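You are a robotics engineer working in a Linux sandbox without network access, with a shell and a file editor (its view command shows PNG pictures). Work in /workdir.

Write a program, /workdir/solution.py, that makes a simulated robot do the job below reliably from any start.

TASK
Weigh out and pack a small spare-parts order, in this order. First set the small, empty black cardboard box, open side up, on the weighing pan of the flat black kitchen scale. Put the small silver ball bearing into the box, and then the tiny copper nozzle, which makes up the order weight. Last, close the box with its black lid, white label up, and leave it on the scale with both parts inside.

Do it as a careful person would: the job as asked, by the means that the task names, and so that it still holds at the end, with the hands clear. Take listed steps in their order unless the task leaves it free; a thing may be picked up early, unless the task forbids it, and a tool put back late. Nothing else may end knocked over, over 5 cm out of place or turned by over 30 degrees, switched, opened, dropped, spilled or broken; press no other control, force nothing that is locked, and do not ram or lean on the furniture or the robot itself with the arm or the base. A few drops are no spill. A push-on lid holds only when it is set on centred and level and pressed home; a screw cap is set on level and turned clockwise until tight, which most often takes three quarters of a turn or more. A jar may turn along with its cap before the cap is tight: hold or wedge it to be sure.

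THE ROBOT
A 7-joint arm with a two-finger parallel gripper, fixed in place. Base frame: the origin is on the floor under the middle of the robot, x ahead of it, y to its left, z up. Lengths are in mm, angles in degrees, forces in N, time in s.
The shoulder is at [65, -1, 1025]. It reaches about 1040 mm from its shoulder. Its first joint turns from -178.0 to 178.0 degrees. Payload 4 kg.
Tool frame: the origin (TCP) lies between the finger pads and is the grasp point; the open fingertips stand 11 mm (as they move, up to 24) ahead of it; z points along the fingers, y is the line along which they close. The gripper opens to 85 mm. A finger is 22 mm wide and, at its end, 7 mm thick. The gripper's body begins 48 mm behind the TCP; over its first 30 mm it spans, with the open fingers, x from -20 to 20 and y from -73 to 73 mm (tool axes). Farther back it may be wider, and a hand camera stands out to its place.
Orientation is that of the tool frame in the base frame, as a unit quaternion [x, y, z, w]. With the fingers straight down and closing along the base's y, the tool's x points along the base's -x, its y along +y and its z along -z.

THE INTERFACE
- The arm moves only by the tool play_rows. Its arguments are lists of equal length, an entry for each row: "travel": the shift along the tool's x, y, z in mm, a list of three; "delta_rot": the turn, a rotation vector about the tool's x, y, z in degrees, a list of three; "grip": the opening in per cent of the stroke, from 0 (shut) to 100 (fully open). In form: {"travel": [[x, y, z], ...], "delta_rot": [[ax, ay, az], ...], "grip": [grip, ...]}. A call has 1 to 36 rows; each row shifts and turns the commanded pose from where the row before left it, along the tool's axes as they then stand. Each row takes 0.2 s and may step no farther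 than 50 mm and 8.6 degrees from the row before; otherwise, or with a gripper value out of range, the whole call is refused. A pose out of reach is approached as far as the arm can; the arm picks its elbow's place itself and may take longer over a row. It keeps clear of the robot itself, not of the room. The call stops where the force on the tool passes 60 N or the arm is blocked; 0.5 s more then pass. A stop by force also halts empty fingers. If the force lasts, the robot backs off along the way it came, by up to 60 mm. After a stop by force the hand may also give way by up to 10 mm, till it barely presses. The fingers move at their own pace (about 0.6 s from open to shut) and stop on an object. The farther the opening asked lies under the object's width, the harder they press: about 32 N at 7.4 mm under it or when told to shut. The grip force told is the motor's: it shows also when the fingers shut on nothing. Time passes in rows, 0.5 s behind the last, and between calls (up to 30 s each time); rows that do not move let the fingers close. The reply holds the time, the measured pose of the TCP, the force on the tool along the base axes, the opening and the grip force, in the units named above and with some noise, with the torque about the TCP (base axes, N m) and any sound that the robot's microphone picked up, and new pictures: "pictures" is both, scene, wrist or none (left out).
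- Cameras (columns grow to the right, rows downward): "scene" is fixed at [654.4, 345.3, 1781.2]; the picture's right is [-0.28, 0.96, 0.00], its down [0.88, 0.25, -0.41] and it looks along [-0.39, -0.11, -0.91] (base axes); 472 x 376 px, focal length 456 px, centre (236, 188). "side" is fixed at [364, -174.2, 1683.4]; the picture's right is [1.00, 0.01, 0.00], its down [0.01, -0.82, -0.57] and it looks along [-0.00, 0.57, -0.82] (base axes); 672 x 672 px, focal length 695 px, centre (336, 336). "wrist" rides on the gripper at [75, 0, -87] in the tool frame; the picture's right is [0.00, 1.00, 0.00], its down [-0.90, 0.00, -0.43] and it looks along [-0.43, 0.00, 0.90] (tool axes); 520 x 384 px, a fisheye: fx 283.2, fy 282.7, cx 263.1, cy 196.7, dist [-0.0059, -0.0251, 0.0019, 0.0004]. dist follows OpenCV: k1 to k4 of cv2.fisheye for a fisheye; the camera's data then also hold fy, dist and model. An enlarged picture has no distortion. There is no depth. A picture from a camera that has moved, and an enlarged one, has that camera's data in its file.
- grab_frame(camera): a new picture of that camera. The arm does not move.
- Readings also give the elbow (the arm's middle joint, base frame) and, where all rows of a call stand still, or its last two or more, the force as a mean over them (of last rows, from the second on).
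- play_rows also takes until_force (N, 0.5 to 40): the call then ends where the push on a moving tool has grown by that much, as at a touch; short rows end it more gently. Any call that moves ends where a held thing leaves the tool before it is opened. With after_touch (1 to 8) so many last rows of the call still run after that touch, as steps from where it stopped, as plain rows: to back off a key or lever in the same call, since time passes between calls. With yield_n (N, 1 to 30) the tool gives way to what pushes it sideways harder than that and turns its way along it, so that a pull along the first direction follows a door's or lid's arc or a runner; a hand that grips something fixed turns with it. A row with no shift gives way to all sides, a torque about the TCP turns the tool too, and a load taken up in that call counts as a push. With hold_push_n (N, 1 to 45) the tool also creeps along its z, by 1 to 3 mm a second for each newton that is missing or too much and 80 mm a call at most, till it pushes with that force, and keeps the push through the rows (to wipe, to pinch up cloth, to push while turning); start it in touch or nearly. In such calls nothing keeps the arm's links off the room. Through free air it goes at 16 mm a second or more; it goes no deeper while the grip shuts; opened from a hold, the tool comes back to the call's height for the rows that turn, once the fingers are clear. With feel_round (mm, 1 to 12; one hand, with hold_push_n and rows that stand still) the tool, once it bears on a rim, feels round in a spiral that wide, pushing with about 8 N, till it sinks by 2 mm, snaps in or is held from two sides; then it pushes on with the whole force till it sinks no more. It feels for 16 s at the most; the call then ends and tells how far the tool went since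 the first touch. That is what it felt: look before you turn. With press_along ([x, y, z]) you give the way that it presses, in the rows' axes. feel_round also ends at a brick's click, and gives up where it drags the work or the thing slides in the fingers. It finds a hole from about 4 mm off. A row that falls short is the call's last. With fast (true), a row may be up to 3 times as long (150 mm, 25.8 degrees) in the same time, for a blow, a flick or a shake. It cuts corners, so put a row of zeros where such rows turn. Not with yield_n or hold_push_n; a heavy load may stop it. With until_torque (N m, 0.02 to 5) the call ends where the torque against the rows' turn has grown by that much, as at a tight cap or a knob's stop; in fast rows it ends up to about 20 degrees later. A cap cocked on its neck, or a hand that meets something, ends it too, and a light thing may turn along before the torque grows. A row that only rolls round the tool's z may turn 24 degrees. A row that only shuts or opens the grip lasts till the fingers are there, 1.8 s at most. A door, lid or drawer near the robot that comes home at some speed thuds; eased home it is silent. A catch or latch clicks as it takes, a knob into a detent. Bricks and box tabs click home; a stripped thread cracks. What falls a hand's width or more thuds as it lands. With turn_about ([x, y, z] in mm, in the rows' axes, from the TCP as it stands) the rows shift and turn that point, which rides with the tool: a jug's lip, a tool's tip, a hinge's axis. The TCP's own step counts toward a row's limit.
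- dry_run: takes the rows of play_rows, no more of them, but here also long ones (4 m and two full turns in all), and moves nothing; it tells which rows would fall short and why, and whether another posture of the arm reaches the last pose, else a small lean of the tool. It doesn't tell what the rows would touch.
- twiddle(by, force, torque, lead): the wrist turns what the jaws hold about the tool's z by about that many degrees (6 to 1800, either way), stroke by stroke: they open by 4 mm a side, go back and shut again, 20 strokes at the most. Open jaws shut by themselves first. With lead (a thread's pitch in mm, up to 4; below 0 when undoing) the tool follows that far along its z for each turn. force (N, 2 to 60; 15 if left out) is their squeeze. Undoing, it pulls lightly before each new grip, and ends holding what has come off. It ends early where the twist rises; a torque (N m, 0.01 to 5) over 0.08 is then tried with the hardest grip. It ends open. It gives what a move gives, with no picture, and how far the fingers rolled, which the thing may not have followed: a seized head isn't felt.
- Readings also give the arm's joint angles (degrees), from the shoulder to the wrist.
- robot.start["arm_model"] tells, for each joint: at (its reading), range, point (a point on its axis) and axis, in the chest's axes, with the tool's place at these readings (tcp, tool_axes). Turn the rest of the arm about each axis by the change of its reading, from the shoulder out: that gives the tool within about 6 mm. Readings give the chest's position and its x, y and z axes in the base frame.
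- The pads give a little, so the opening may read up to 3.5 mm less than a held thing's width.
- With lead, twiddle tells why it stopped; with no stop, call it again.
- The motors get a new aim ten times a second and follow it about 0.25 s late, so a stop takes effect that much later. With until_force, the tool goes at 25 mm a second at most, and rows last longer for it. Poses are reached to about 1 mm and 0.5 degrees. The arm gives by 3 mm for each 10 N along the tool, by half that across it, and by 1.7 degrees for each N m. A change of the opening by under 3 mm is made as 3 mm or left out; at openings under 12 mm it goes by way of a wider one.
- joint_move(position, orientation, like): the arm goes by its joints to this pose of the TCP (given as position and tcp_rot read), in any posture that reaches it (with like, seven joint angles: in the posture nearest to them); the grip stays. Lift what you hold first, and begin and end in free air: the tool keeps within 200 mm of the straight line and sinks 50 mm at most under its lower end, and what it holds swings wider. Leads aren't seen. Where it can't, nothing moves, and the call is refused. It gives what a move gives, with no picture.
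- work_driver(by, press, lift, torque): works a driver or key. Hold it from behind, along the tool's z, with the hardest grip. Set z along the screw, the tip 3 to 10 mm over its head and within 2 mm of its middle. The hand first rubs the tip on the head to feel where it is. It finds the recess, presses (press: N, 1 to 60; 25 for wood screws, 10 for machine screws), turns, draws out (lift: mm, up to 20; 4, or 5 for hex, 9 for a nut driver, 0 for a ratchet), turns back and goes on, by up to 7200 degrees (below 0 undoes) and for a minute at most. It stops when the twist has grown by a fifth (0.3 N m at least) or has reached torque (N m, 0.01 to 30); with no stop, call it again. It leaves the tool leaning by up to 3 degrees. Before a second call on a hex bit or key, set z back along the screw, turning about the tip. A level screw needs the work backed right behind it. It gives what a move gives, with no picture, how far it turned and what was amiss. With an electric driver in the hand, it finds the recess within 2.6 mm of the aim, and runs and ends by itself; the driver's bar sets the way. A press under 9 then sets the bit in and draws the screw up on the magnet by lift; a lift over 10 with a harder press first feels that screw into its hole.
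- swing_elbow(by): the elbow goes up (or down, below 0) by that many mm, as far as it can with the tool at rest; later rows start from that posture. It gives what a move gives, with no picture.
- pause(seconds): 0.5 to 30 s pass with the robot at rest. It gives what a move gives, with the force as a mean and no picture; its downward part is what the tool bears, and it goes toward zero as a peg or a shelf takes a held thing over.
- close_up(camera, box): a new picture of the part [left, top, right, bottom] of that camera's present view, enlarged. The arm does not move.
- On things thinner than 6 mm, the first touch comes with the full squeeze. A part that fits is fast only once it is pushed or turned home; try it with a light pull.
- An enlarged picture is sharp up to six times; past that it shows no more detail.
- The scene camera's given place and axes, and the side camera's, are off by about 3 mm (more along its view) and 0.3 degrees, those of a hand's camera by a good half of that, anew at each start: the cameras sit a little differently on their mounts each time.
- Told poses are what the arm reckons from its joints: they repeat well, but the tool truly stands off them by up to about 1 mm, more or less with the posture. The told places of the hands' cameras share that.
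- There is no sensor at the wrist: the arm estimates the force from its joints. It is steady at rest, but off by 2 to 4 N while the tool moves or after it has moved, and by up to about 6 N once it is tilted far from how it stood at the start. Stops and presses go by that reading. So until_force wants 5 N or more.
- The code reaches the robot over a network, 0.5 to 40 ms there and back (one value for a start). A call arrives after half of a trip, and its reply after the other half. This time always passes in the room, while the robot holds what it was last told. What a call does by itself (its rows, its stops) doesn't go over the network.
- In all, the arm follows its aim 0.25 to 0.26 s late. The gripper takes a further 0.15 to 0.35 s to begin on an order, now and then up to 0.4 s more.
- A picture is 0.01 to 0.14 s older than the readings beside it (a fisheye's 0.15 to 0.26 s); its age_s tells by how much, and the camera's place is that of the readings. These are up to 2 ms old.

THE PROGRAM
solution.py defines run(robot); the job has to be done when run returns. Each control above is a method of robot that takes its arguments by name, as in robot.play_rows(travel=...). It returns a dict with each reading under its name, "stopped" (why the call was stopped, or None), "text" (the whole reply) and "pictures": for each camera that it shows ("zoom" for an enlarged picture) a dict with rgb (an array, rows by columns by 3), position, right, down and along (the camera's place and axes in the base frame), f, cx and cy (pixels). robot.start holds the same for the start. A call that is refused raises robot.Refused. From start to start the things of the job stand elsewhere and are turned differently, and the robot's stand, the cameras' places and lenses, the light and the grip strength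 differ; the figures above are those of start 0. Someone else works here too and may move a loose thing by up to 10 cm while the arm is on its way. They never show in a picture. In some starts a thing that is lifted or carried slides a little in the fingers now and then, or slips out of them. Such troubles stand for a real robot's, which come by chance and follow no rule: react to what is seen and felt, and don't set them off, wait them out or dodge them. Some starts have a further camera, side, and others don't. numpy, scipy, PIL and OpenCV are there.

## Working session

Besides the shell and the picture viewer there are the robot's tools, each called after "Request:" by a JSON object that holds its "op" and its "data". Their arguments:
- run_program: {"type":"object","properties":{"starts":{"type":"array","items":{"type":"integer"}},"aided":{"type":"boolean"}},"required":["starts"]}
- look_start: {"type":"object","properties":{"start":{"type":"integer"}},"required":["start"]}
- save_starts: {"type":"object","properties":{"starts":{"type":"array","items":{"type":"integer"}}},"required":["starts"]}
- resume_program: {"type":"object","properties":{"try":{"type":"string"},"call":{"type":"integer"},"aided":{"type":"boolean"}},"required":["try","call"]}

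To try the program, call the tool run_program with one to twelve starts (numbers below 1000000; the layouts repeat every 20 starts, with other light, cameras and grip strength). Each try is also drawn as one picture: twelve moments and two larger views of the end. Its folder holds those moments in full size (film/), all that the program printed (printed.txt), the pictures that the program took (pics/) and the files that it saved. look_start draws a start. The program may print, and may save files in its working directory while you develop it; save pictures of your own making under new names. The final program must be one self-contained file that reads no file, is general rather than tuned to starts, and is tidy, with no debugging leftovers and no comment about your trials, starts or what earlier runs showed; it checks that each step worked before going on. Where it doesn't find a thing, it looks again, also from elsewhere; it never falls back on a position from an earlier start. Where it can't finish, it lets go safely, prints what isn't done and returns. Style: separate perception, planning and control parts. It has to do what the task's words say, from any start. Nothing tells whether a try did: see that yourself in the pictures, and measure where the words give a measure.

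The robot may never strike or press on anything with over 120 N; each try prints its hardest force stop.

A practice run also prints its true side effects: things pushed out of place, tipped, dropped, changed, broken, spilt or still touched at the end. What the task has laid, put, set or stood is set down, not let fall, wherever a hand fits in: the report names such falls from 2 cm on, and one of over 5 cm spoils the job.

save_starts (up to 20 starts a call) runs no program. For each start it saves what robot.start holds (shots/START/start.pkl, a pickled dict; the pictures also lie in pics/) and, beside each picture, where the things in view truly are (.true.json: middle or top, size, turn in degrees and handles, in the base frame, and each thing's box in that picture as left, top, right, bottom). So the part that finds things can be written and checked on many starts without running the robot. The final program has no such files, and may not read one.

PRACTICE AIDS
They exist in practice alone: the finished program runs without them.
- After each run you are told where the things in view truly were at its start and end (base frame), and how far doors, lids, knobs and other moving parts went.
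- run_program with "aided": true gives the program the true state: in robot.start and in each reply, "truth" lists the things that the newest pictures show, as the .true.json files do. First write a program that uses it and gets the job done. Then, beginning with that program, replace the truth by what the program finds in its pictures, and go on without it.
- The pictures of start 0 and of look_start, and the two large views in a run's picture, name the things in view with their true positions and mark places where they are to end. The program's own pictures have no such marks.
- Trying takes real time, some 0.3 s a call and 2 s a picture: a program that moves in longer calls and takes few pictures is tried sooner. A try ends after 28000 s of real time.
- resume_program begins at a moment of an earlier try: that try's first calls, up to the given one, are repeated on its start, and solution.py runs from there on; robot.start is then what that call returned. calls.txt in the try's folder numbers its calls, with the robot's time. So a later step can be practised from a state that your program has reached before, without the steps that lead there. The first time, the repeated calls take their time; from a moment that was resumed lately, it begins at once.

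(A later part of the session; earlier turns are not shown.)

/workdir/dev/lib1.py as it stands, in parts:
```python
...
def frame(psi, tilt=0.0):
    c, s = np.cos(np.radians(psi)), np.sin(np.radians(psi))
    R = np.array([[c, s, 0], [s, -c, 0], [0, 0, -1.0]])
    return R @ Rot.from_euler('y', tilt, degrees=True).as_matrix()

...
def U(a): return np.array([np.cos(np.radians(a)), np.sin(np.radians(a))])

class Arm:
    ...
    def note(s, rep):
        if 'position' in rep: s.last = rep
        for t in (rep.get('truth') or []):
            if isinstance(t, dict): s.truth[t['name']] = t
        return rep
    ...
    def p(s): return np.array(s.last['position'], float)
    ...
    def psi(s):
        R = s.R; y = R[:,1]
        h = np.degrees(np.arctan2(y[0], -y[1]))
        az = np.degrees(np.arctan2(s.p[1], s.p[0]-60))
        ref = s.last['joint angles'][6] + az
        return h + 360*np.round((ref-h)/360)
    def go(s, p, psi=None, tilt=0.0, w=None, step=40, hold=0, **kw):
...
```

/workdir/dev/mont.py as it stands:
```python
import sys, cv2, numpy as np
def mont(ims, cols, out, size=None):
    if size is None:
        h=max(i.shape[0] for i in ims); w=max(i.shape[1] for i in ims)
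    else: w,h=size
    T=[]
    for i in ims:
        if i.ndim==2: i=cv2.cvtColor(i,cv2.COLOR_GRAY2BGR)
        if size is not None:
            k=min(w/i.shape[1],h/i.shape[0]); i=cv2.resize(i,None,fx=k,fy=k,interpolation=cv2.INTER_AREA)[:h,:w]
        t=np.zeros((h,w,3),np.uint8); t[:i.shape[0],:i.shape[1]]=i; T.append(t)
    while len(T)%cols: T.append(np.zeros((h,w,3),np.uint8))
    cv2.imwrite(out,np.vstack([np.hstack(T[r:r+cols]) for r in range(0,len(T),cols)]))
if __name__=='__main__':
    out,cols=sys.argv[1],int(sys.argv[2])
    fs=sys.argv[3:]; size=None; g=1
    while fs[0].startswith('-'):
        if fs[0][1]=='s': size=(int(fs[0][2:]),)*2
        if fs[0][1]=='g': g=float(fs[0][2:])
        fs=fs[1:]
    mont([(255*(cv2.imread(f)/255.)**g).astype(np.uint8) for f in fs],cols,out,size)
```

View /workdir/v/a.png

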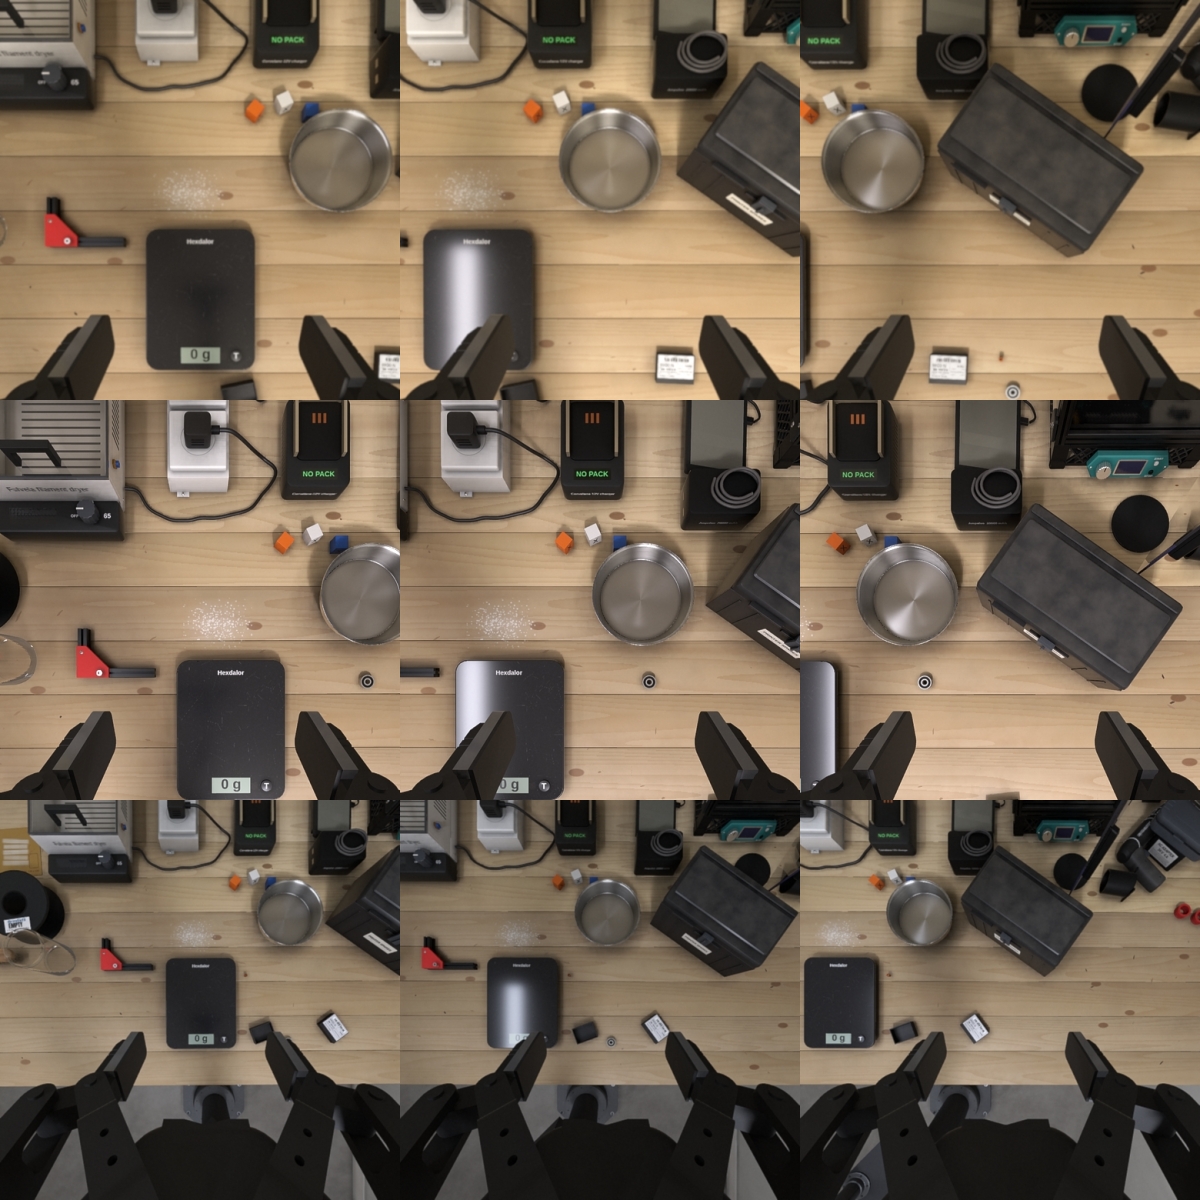

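```bash
cd /workdir; cat dev/lib1.py > solution.py; cat >> solution.py <<'EOF'

def run(robot):
    a = Arm(robot)
    r = a.go([470, 310, 1200], 40, tilt=25.5, w=85, hold=2)
    print(r['joint angles'], r['elbow'])
    xy = -60*U(-45)+640*U(45)
    r = a.go([*xy, 1200], 45, tilt=25.5, hold=2)
    print(r['text'], list(r.keys()))
    q = Rot.from_matrix(frame(45,25.5)).as_quat().tolist()
    r = a.note(robot.joint_move(position=[400,330,1200], orientation=q, like=[45,20,0,50,0,90,0]))
    print(r['text'])
    r = robot.dry_run(travel=[[0,0,100],[0,0,900]], delta_rot=[[0,0,0]]*2, grip=[100]*2); print(r)
EOF
```

```text
(no output)
```

Request:
{"op": "run_program", "data": {"starts": [1]}}

```text
start 1: the program ran to its end; ended at 14 s after 4 calls; force stops 0; side effects: none; picture: runs/006_start1/film.png
truly, at the start (base frame, mm): nozzle box middle [477.0, 169.0, 887.0], turned -19.0 degrees; kitchen scale pan top [444.0, 473.0, 898.0], turned -45.0 degrees; ball bearing middle [622.0, 144.0, 883.0], turned -8.0 degrees; copper nozzle middle [550.0, 231.0, 886.0], turned -136.0 degrees; nozzle box lid middle [369.0, 276.0, 886.0], turned 32.0 degrees; kitchen scale tare button middle [409.0, 360.0, 899.0], slid to -0.0 (shut 0.0, open 2.0); kitchen scale middle [431.0, 460.0, 889.0], turned -45.0 degrees
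truly, at the end (base frame, mm): nozzle box middle [477.0, 169.0, 887.0], turned -19.0 degrees; kitchen scale pan top [444.0, 473.0, 898.0], turned -45.0 degrees; ball bearing middle [622.0, 144.0, 883.0], turned -8.0 degrees; copper nozzle middle [550.0, 231.0, 886.0], turned -136.0 degrees; nozzle box lid middle [369.0, 276.0, 886.0], turned 32.0 degrees; kitchen scale tare button middle [409.0, 360.0, 899.0], slid to -0.0 (shut 0.0, open 2.0); kitchen scale middle [431.0, 460.0, 889.0], turned -45.0 degrees
truly, parts that move: kitchen scale tare button slides from 0 (shut) to 2 (open) mm: -0 at the start, -0 to -0 on the way, -0 at the end; spares case latch slides from 0 (shut) to 26 (open) mm: 0 at the start, 0 to 0 on the way, 0 at the end; frame corner screw turns from 0 (shut) to 1440 (open) degrees: 0 at the start, 0 to 0 on the way, 0 at the end
go [ 470.  310. 1200.] 40 -> [470.0, 309.6, 1200.2] 39.84 w 85.0 0.1 F [-1.3, -0.7, -0.8]  t 4.6 []
[169.3, -13.6, 121.5, 74.7, 14.0, 72.6, -5.8] [154.9, -3.2, 1435.0]
go [ 410.1  495.  1200. ] 45 -> [450.2, 373.8, 1200.3] 41.69 w 85.0 0.1 F [-1.5, -1.7, -0.4]  t 6.2 []
time_s: 6.2
position: [450.2, 373.8, 1200.3]
tcp_rot: [0.912, 0.347, 0.205, -0.079]
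wrist_force: [-1.5, -1.7, -0.4]
ft_torque: [0.17, -0.27, -0.02]
width: 85.0
gripper_force: 0.1
joint angles: [175.5, -29.7, 93.8, 70.0, 43.4, 83.3, -29.4]
elbow: [263.9, -4.1, 1393.1]
out of reach, approached as far as the arm can: row 2 (row 2: joint 1 at its end (1 is at the shoulder); short by 10.0 mm and 0.0 degrees)
joints allow a turn about the tool's z of: [150.0, -210.0]
chest position: [-0.1, -0.1, 1024.8]
chest axes: [[1.0, 0.0, 0.0], [0.0, 1.0, 0.0], [0.0, 0.0, 1.0]] ['stopped', 'text', 'time_s', 'position', 'tcp_rot', 'wrist_force', 'ft_torque', 'width', 'gripper_force', 'joint angles', 'elbow', 'out of reach, approached as far as the arm can', "joints allow a turn about the tool's z of", 'chest position', 'chest axes', 'pictures']
time_s: 13.8
position: [400.5, 329.7, 1199.6]
tcp_rot: [0.902, 0.371, 0.206, -0.084]
wrist_force: [-0.4, -0.8, -1.4]
ft_torque: [0.19, -0.05, 0.11]
width: 85.0
gripper_force: 0.2
joint angles: [19.8, 4.9, -26.7, 79.4, 2.9, 70.6, -1.4]
elbow: [93.0, 6.1, 1444.0]
chest position: [-0.1, -0.1, 1024.8]
chest axes: [[1.0, 0.0, 0.0], [0.0, 1.0, 0.0], [0.0, 0.0, 1.0]]
{'stopped': None, 'text': 'would fall short: row 2 (row 2: joint 4 at its end (1 is at the shoulder); short by 199.0 mm and 0.0 degrees; no clear posture reaches the last pose from here)', 'would fall short': 'row 2 (row 2: joint 4 at its end (1 is at the shoulder); short by 199.0 mm and 0.0 degrees; no clear posture reaches the last pose from here)', 'pictures': {}}
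```

```bash
cd /workdir; tail -9 runs/005_start0/calls.txt; cat dev/lib1.py > solution.py; cat >> solution.py <<'EOF'

import builtins
LOG = open('log.txt','w')
def print(*a): builtins.print(*a, file=LOG, flush=True)

def run(robot):
    a = Arm(robot)
    a.grip = 40/0.85
    a.cp = np.array([407,507,950.]); a.cR = frame(45); a.cpsi = 45
    def tr(tag):
        a.note(robot.grab_frame(camera='side'))
        print('T', tag, a.p, a.truth['nozzle box']['centre'], a.truth['nozzle box']['yaw'], a.truth['nozzle box lid']['centre'], a.last['wrist_force'])
    c = np.array([407.3,507.0])
    for F in (6, 20):
        a.go([*c, 941], step=10)
        r = a.go([*c, 915], step=1, until_force=F); print('T', [l for l in r['text'].split('\n')[8:]]); tr('down')
        a.go([*c, 945], step=3); tr('up')
    for ax in (45, 135):
        for o in (0.5, -0.5, 1, -1, 1.5, -1.5):
            q = c + o*U(ax)
            a.go([*q, 941], step=10, hold=1); p0 = a.p
            r = a.go([*q, 933], step=1, until_force=5)
            print('T', ax, o, 'from', np.round([(p0[:2]-c)@U(45), (p0[:2]-c)@U(135)],2), 'end', np.round([(a.p[:2]-c)@U(45), (a.p[:2]-c)@U(135)],2), round(a.psi(),2), a.p[2], 'IN' if a.p[2]<935 else 'rim')
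            a.go([*q, 942], step=3); tr('up')
EOF
```

```text
62 73.1 s close_up
63 76.2 s play_rows
64 76.2 s close_up
65 82.6 s play_rows
66 82.6 s close_up
67 83.8 s play_rows
68 84.9 s play_rows
69 86.0 s play_rows
70 86.0 s close_up
```

Request:
{"op": "resume_program", "data": {"try": "005_start0", "call": 64, "aided": true}}

```text
start 0: the program ran to its end; ended at 139 s after 58 calls; force stops 0; side effects: nozzle box lid is still touched; picture: runs/007_start0/film.png
truly, at the start (base frame, mm): nozzle box middle [331.0, 342.0, 887.0], turned -33.0 degrees; kitchen scale pan top [409.0, 508.0, 898.0], turned -45.0 degrees; ball bearing middle [581.0, 100.0, 883.0], turned -64.0 degrees; copper nozzle middle [605.0, 151.0, 886.0], turned -85.0 degrees; nozzle box lid middle [536.0, 199.0, 886.0], turned 132.0 degrees; kitchen scale tare button middle [374.0, 395.0, 899.0], slid to -0.0 (shut 0.0, open 2.0); kitchen scale middle [396.0, 495.0, 889.0], turned -45.0 degrees
truly, at the end (base frame, mm): nozzle box middle [406.0, 503.0, 905.0], turned 43.0 degrees; kitchen scale pan top [409.0, 508.0, 898.0], turned -45.0 degrees; nozzle box lid middle [409.0, 506.0, 925.0], turned -135.0 degrees; kitchen scale middle [396.0, 495.0, 889.0], turned -45.0 degrees; kitchen scale tare button middle [374.0, 395.0, 899.0], slid to -0.0 (shut 0.0, open 2.0); frame corner screw middle [317.0, 701.0, 902.0], turned to 0.0 degrees (shut 0.0, open 1440.0); frame corner middle [354.0, 708.0, 889.0], turned -45.0 degrees; steel parts dish middle [686.0, 495.0, 901.0], turned -45.0 degrees; orange test cube middle [665.0, 643.0, 890.0], turned 5.0 degrees; white test cube middle [706.0, 621.0, 890.0], turned -20.0 degrees; glass wash jar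 middle [226.0, 820.0, 925.0], turned -45.0 degrees; filament dryer cord middle [649.0, 778.0, 891.0]; filament dryer dial middle [477.0, 873.0, 923.0], turned to 0.0 degrees (shut 0.0, open 180.0); spares case latch middle [768.0, 301.0, 965.0], slid to 0.0 (shut 0.0, open 26.0); filament dryer plug middle [666.0, 836.0, 925.0], turned 45.0 degrees; battery charger middle [795.0, 710.0, 901.0], turned -45.0 degrees
truly, parts that move: kitchen scale tare button slides from 0 (shut) to 2 (open) mm: -0 at the start, -0 to -0 on the way, -0 at the end; spares case latch slides from 0 (shut) to 26 (open) mm: 0 at the start, 0 to 0 on the way, 0 at the end; spares case lid turns from 0 (shut) to 96 (open) degrees: -0 at the start, -0 to -0 on the way, -0 at the end; filament dryer dial turns from 0 (shut) to 180 (open) degrees: 0 at the start, 0 to 0 on the way, 0 at the end; frame corner screw turns from 0 (shut) to 1440 (open) degrees: 0 at the start, 0 to 0 on the way, 0 at the end
```

```bash
cd /workdir; d=$(ls -d runs/* | tail -1); echo $d; grep '^T' $d/log.txt | cut -c1-400
```

```text
runs/007_start0
T ['elbow: [201.9, 278.1, 1307.1]', "joints allow a turn about the tool's z of: [190.0, -200.0]", 'chest position: [0.0, -0.0, 1024.8]', 'chest axes: [[1.0, 0.0, 0.0], [0.0, 1.0, 0.0], [0.0, 0.0, 1.0]]', "stopped in row 8: the force on the tool changed by as much as was asked; the commanded pose now lies on the row's line, as far along as the tool got"]
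T down [408.5 507.4 938.3] [407.0, 507.0, 905.0] 45.0 [408.0, 508.0, 919.0] [2.1, -0.1, 2.8]
T up [407.9 507.  945.2] [407.0, 507.0, 905.0] 45.0 [407.0, 507.0, 926.0] [3.3, -0.4, -0.2]
T ['elbow: [201.1, 278.1, 1307.9]', "joints allow a turn about the tool's z of: [190.0, -200.0]", 'chest position: [-0.3, -0.3, 1024.8]', 'chest axes: [[1.0, 0.0, 0.0003], [0.0, 1.0, 0.0004], [-0.0003, -0.0004, 1.0]]']
T down [409.7 508.5 929.4] [407.0, 508.0, 905.0] 45.0 [409.0, 509.0, 913.0] [-0.8, -2.0, 20.0]
T up [408.  506.7 944.9] [405.0, 506.0, 905.0] 45.0 [407.0, 507.0, 928.0] [-0.1, 1.2, -1.3]
T 45 0.5 from [ 0.57 -0.85] end [ 1.27 -0.71] 45.03 932.9 IN
T up [408.3 506.8 941.5] [405.0, 506.0, 905.0] 45.0 [407.0, 507.0, 925.0] [2.4, 1.1, -0.3]
T 45 -0.5 from [ 0.21 -0.35] end [ 0.14 -0.85] 45.03 932.4 IN
T up [408.  506.2 941.7] [405.0, 506.0, 905.0] 45.0 [407.0, 507.0, 925.0] [0.9, 0.0, 0.0]
T 45 1 from [ 1.41 -0.57] end [ 1.91 -0.64] 45.03 933.0 IN
T up [408.8 507.8 941.9] [405.0, 506.0, 905.0] 45.0 [408.0, 508.0, 925.0] [2.6, -0.6, -0.1]
T 45 -1 from [-0.64 -0.35] end [-0.57 -0.57] 45.03 932.7 IN
T up [407.1 506.2 942.4] [405.0, 506.0, 905.0] 45.0 [406.0, 507.0, 926.0] [1.6, 1.4, -1.0]
T 45 1.5 from [ 1.77 -0.64] end [ 2.12 -0.57] 45.03 932.5 IN
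T up [408.9 507.9 942.2] [405.0, 506.0, 905.0] 45.0 [408.0, 508.0, 926.0] [2.5, 0.9, 0.4]
T 45 -1.5 from [-1.13 -0.71] end [-1.34 -0.64] 45.03 932.7 IN
T up [407.  505.8 941.7] [405.0, 505.0, 905.0] 45.0 [406.0, 506.0, 925.0] [1.3, 0.5, 0.1]
T 135 0.5 from [ 0.21 -0.07] end [ 0.64 -0.07] 45.03 932.6 IN
T up [407.5 507.  941.5] [405.0, 505.0, 905.0] 45.0 [407.0, 507.0, 925.0] [0.5, 0.6, -1.0]
T 135 -0.5 from [ 0.85 -1.56] end [ 0.78 -0.92] 45.03 932.9 IN
T up [408.3 506.5 941.7] [405.0, 505.0, 905.0] 45.0 [407.0, 507.0, 925.0] [0.1, -1.8, 0.4]
T 135 1 from [0.14 0.28] end [0.71 0.14] 45.03 933.0 IN
T up [407.3 507.1 941.4] [405.0, 505.0, 905.0] 45.0 [406.0, 507.0, 925.0] [0.2, -0.1, 0.3]
T 135 -1 from [ 0.99 -1.27] end [ 0.57 -1.84] 45.03 932.1 IN
T up [408.9 505.8 942.2] [405.0, 504.0, 905.0] 44.0 [408.0, 506.0, 926.0] [1.1, 0.2, -0.7]
T 135 1.5 from [0.64 0.49] end [1.06 1.48] 45.03 941.0 rim
T up [407.3 507.9 941. ] [405.0, 504.0, 905.0] 44.0 [406.0, 508.0, 924.0] [1.4, -0.2, 1.2]
T 135 -1.5 from [ 0.64 -1.63] end [ 0.85 -2.26] 45.03 940.5 rim
T up [409.4 505.9 941.2] [406.0, 503.0, 905.0] 43.0 [409.0, 506.0, 925.0] [1.4, 0.0, -0.5]
```

```bash
cd /workdir; python3 - <<'EOF'
import cv2, glob, numpy as np, sys
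sys.path.insert(0,'dev')
from mont import mont
ims=[]
for s in (0,2,4,5):
    for t in ('box_pan','noz_done','lid_done'):
        f=glob.glob(f'runs/005_start{s}/*_{t}.png')[0]
        i=cv2.imread(f).astype(np.float32)
        m=np.median(i)
        ims.append(np.clip(128+110*np.log((i+4)/(m+4)),0,255).astype(np.uint8))
mont(ims,3,'v/a.png',(440,440))
EOF
```

```text
(no output)
```

View /workdir/v/a.png

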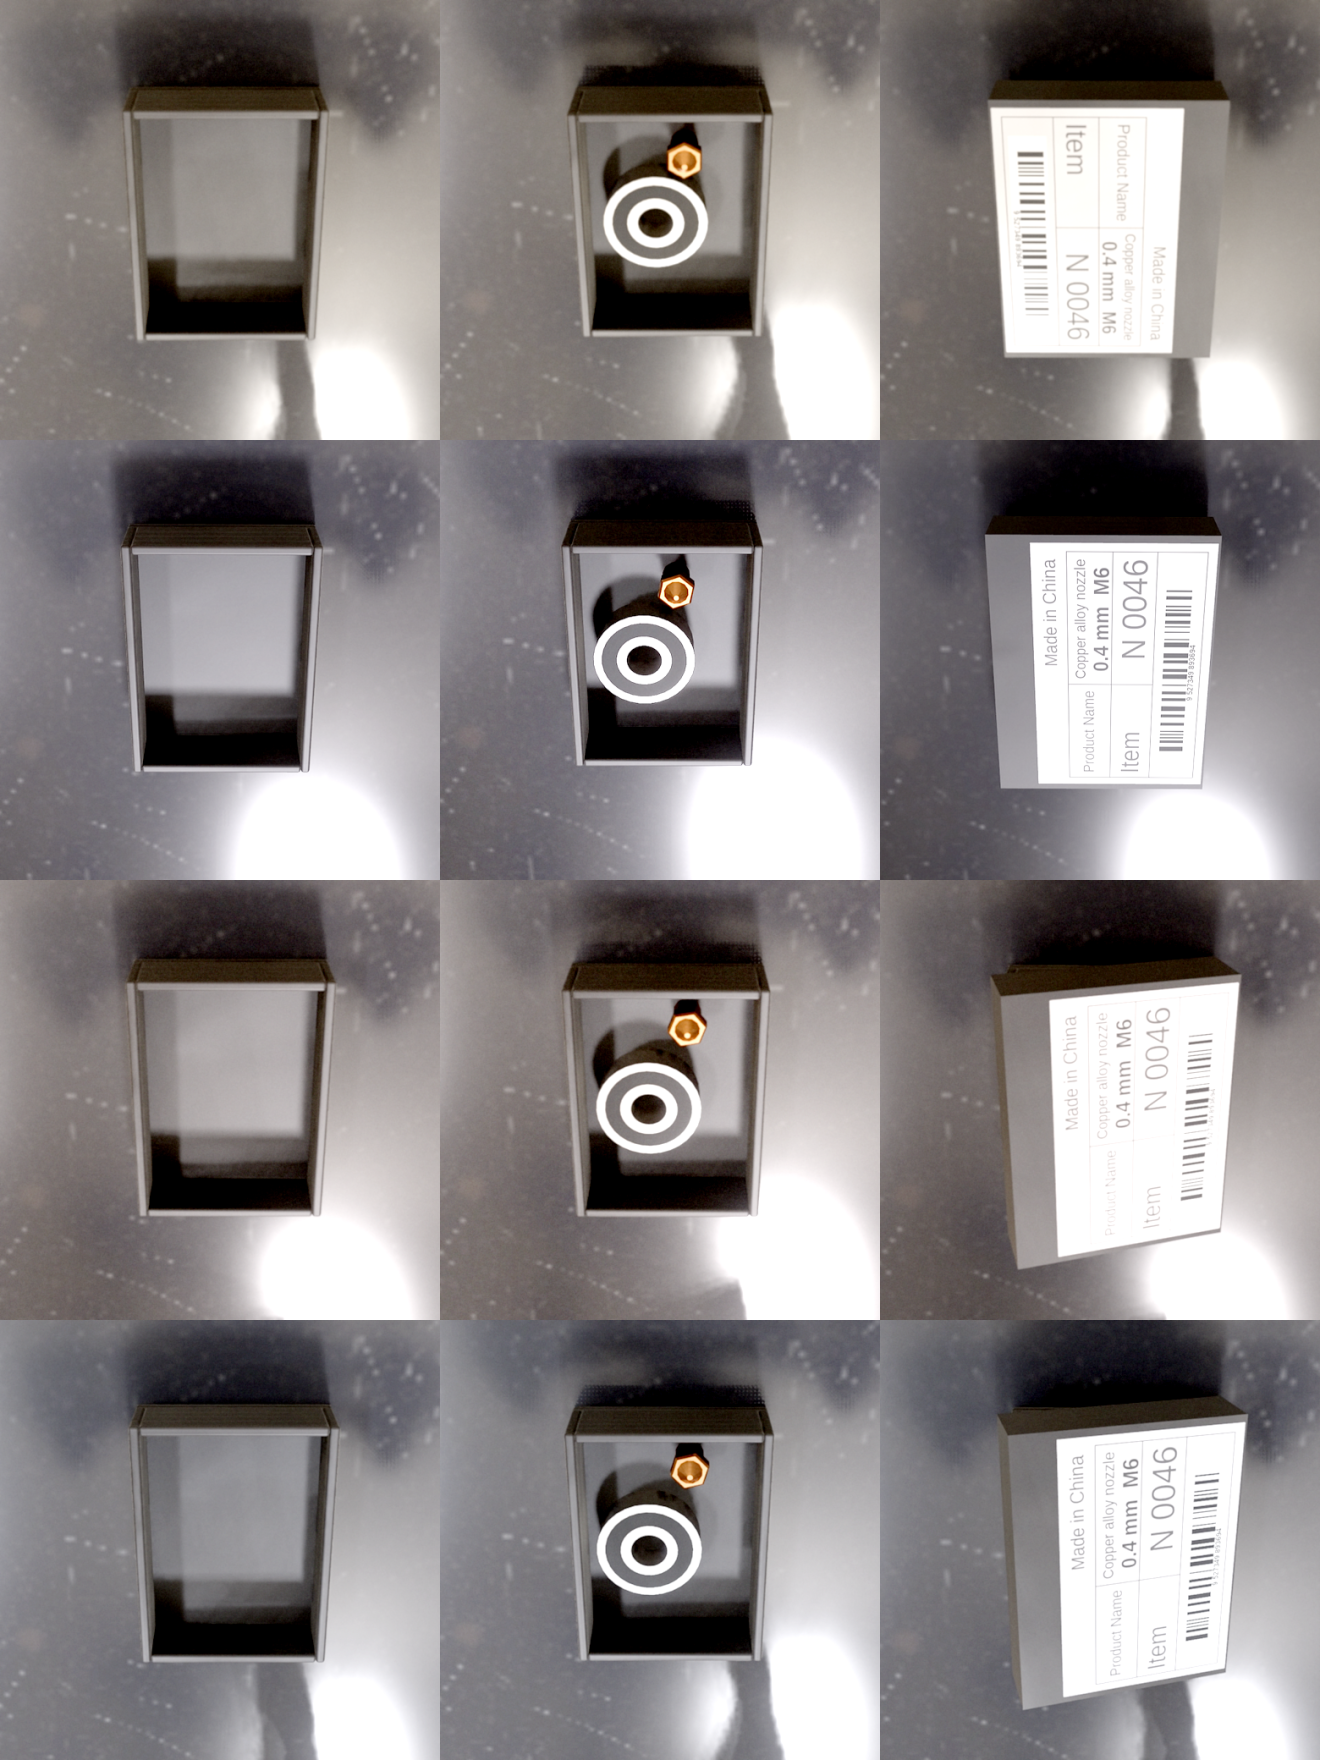

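```bash
cd /workdir; cat > dev/collect.py <<'EOF'
import numpy as np, cv2, pickle, time, builtins
from scipy.spatial.transform import Rotation as Rot
LOG = open('log.txt','w')
def print(*a): builtins.print(*a, file=LOG, flush=True)

def U(a): return np.array([np.cos(np.radians(a)), np.sin(np.radians(a)), 0])
def frame(psi, lean=(0,0,0)):
    c, s = np.cos(np.radians(psi)), np.sin(np.radians(psi))
    return np.array([[c, s, 0], [s, -c, 0], [0, 0, -1.0]]) @ Rot.from_rotvec(lean, degrees=True).as_matrix()
def tip(w): return 11.6 + np.sqrt(57.5**2 - (37 - (85 - w) / 2)**2) - 44
def near(a, ref, per=180): return a + per*np.round((ref-a)/per)
def azim(p): return np.degrees(np.arctan2(p[1], p[0]-60))
def heading(p, R): return near(np.degrees(np.arctan2(R[0,1], -R[1,1])), azim(p), 360)
def Rz(a): return Rot.from_euler('z', a, degrees=True).as_matrix()
Z = np.array([0,0,1.0])

class Arm:
    def __init__(s, robot):
        s.r = robot; s.last = robot.start; s.grip = 100; s.truth = {}
        s.note(robot.start); s.shots=[]; s.cp, s.cR = s.p, s.R
    def note(s, rep):
        if 'position' in rep: s.last = rep
        for t in (rep.get('truth') or []): s.truth[t['name']] = t
        for l in rep['text'].split('\n'):
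            if l.split(':')[0] not in ('time_s','position','tcp_rot','wrist_force','ft_torque','width','gripper_force','joint angles','elbow','chest position','chest axes','taken',"joints allow a turn about the tool's z of") and 'times;' not in l and 'changed by as much' not in l and not l.startswith('truth'):
                print('  NOTE', l[:250], s.last['joint angles'])
        return rep
    @property
    def p(s): return np.array(s.last['position'], float)
    @property
    def R(s): return Rot.from_quat(s.last['tcp_rot']).as_matrix()
    def follow(s, poses, **kw):
        for i in range(0, len(poses), 36):
            part = poses[i:i+36]; tr, dr = [], []; pa, Ra = s.cp, s.cR; path=[(pa,Ra)]+part
            for pb, Rb in part:
                tr.append((Ra.T@(pb-pa)).tolist()); dr.append(Rot.from_matrix(Ra.T@Rb).as_rotvec(degrees=True).tolist()); pa, Ra = pb, Rb
            rep = s.note(s.r.play_rows(travel=tr, delta_rot=dr, grip=[s.grip]*len(tr), **kw))
            s.cp, s.cR = pa, Ra
            off = np.linalg.norm(s.p-pa) > 3 or Rot.from_matrix(s.R.T@Ra).magnitude() > 0.03
            if rep['stopped'] or off:
                s.cp, s.cR = s.p, s.R; break
        print('go', np.round(poses[-1][0],1), '->', rep['position'], round(heading(s.p,s.R),1), 'w', rep['width'], rep['gripper_force'], 'F', rep['wrist_force'], (rep['stopped'] or '')[:40], 't', rep['time_s'])
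        return rep
    def go(s, p, R=None, w=None, step=40, hold=1, turn=8.0, **kw):
        p0, R0 = s.cp, s.cR; p = np.array(p, float)
        if R is None: R = R0
        if np.isscalar(R): R = frame(R)
        if w is not None: s.grip = w/0.85
        h0, h1 = heading(p0, R0), heading(p, R)
        e0, e1 = [Rot.from_matrix(frame(h).T@r).as_rotvec(degrees=True) for h, r in ((h0,R0),(h1,R))]
        n = int(max(1, np.ceil(np.linalg.norm(p-p0)/step), np.ceil((abs(h1-h0)+np.linalg.norm(e1-e0))/turn)))
        poses = [(p0+(p-p0)*t, frame(h0+(h1-h0)*t, e0+(e1-e0)*t)) for t in np.arange(1,n+1)/n]
        return s.follow(poses+[poses[-1]]*hold, **kw)
    def jaws(s, w):
        s.grip = w/0.85
        return s.follow([(s.cp, s.cR)])
    def shot(s, tag, P=None, r=45, box=None):
        if box is None:
            q = s.R.T @ (np.array(P)-s.p) - [75,0,-87]
            v = np.array([q[1], q@[-.9024,0,-.4309], q@[-.4309,0,.9024]])
            th = np.arctan2(np.hypot(v[0],v[1]), v[2]); k = 283*th/np.hypot(v[0],v[1])
            u = np.array([263+k*v[0], 196.7+k*v[1]]); h = 283*np.arctan(r/np.linalg.norm(v)); W,H = 520,384
            box = [int(max(0,u[0]-h)), int(max(0,u[1]-h)), int(min(W,u[0]+h)), int(min(H,u[1]+h))]
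        rep = s.note(s.r.close_up(camera='wrist', box=box))
        s.shots.append(dict(tag=tag, pic=rep['pictures']['zoom'], p=s.p, R=s.R, w=s.last['width'], truth=dict(s.truth), seen=[t['name'] for t in rep['truth']]))

def run(robot):
    a = Arm(robot)
    try: job(a, robot)
    finally: pickle.dump(a.shots, open('shots.pkl','wb'))

def job(a, robot):
    T = 880
    rng = np.random.default_rng(int(abs(robot.start['pictures']['scene']['position'][0])*10))
    def C(n): return np.array(a.truth[n]['centre'])
    def held(tag, n, r=45):
        a.shot(tag, a.p+a.R@[0,0,20], r)
        t = a.truth[n]; print('   REL', tag, np.round(a.R.T@(C(n)-a.p),1), t['centre'], t['yaw'], t['tilt'])
    def look(n, tag, psi, w, r=45):
        for k in range(4):
            c = C(n)
            h = near(a.truth[n]['yaw'], 40) if psi is None else psi
            a.go([c[0], c[1], T+170], h, w=85)
            a.shot(tag+'_wide', c, 125)
            a.go([c[0], c[1], T+75], h)
            if k == 0: a.shot('fingers', box=[140,190,390,300])
            a.shot(tag+'_look', c, r)
            if np.linalg.norm(C(n)-c) < 2: a.jaws(w); return c, h
            print('   MOVED', n, c, C(n), a.truth[n]['yaw'], a.last['time_s'])
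    def view_box(tag, h, z):
        bc = C('nozzle box')
        a.go([*(bc-65*U(h))[:2], z], h, step=25)
        a.shot(tag, bc+7*Z, 42)
        return C('nozzle box')
    first = True
    for az, r in [(10,400),(10,560),(35,560),(35,400),(60,400),(60,560)]:
        R = frame(az, (0,25.5,0)); cam = [60,0,1290]+r*U(az); p = cam - R@[75,0,-87]
        if first:
            a.note(robot.joint_move(position=p.tolist(), orientation=Rot.from_matrix(R).as_quat().tolist(), like=[az,10,0,80,0,70,0])); a.cp, a.cR = p, R; first=False
            print(a.last['joint angles'])
        a.go(p, R, w=85, hold=2)
        a.shot('survey', box=[123,20,403,270])
    pan = np.array(a.truth['kitchen scale pan']['top'])
    c, psi = look('nozzle box', 'box', None, 60)
    a.go([c[0], c[1], T+tip(40)+2], step=20); held('box_pre', 'nozzle box')
    a.jaws(35)
    a.go([c[0], c[1], T+tip(40)+30], step=15)
    held('box_held', 'nozzle box')
    B = 45
    a.go([pan[0], pan[1], T+tip(40)+30], B, step=25)
    held('box_carried', 'nozzle box')
    a.go([pan[0], pan[1], pan[2]+tip(40)-4], B, step=1.5, until_force=6, hold=0)
    a.jaws(55)
    a.go([pan[0], pan[1], 965], B, w=55, step=20); a.jaws(85)
    view_box('pan_empty', B, 965)
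    c, psi = look('ball bearing', 'brg', B-90, 40, 30)
    a.go([c[0], c[1], T+tip(22)+1.5], step=20); held('brg_pre', 'ball bearing', 30)
    a.jaws(17)
    a.go([c[0], c[1], 945], step=15)
    held('brg_held', 'ball bearing', 30)
    bc = view_box('pan_empty_brg', B-90, 945)
    q = (bc - 3*U(B) + 4*U(B+90))[:2]
    a.go([*q, 945], step=25)
    held('brg_carried', 'ball bearing', 30)
    a.go([*q, pan[2]+tip(22)+9.5], step=1.5, until_force=6, hold=0)
    a.jaws(25)
    a.go([*q, 965], step=15); a.jaws(85)
    view_box('pan_brg', B-90, 965)
    c, psi = look('copper nozzle', 'noz', B, 25, 25)
    a.go([*(c-5*U(B))[:2], T+tip(7)+5], step=20); held('noz_pre', 'copper nozzle', 25)
    a.jaws(3)
    a.go([c[0], c[1], 945], step=15)
    held('noz_held', 'copper nozzle', 25)
    bc = view_box('pan_brg_noz', B, 945)
    q = (bc + 11*U(B) - 3*U(B+90))[:2]
    a.go([*q, 945], step=25)
    held('noz_carried', 'copper nozzle', 25)
    a.go([*q, pan[2]+tip(22)+10], step=1.5, until_force=6, hold=0)
    a.jaws(11)
    a.go([*q, 965], step=15); a.jaws(85)
    view_box('pan_both', B, 965)
    a.go([*bc[:2], T+170], B); a.shot('pan_wide', bc, 125)
    c, psi = look('nozzle box lid', 'lid', None, 65)
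    a.go([c[0], c[1], T+tip(45)+2], step=20); held('lid_pre', 'nozzle box lid')
    a.jaws(39)
    a.go([c[0], c[1], 945], step=15)
    held('lid_held', 'nozzle box lid')
    B = near(a.truth['nozzle box']['yaw'], B)
    bc = view_box('pan_both_lid', B, 945)
    held('lid_carried', 'nozzle box lid')
    rel = a.R.T@(C('nozzle box lid')-a.p)
    err = rng.uniform(-1,1,3); print('   ERR', err.round(2))
    Rb = Rz(B+err[2]); K = np.array([bc[0], bc[1], 913]) + Rb@[-27+err[0], -20+err[1], 0]
    Ct = rel + [-27.6, 20.6, 6.5]
    def pose(off, f):
        R = Rb @ Rot.from_rotvec(np.array([6.5,-5,0])*f, degrees=True).as_matrix() @ frame(0)
        return K + Rb@off - R@Ct, R
    a.go(*pose([-2.5,-2.5,6], 1), step=20)
    a.go(*pose([-2.5,-2.5,-3], 1), step=1.5, until_force=6)
    a.follow([pose([o,o,-3], 1) for o in np.linspace(-2.5,1,5)[1:]] + [pose([1+0.8*t,1+0.8*t,-3], 1-t) for t in np.linspace(0,1,9)[1:]], until_force=6)
    held('lid_level', 'nozzle box lid'); print('   BOX', bc, C('nozzle box'), a.truth['nozzle box']['yaw'])
    a.go(a.cp-16*Z, step=1, until_force=10, hold=0)
    held('lid_on', 'nozzle box lid')
    a.jaws(60)
    a.go([*bc[:2], 965], step=15); a.jaws(85)
    view_box('lid_done', B, 965)
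    print('   END', [(n[-7:], C(n).tolist(), a.truth[n]['tilt']) for n in ('nozzle box','ball bearing','copper nozzle','nozzle box lid')])
EOF
cp dev/collect.py solution.py
```

```text
(no output)
```

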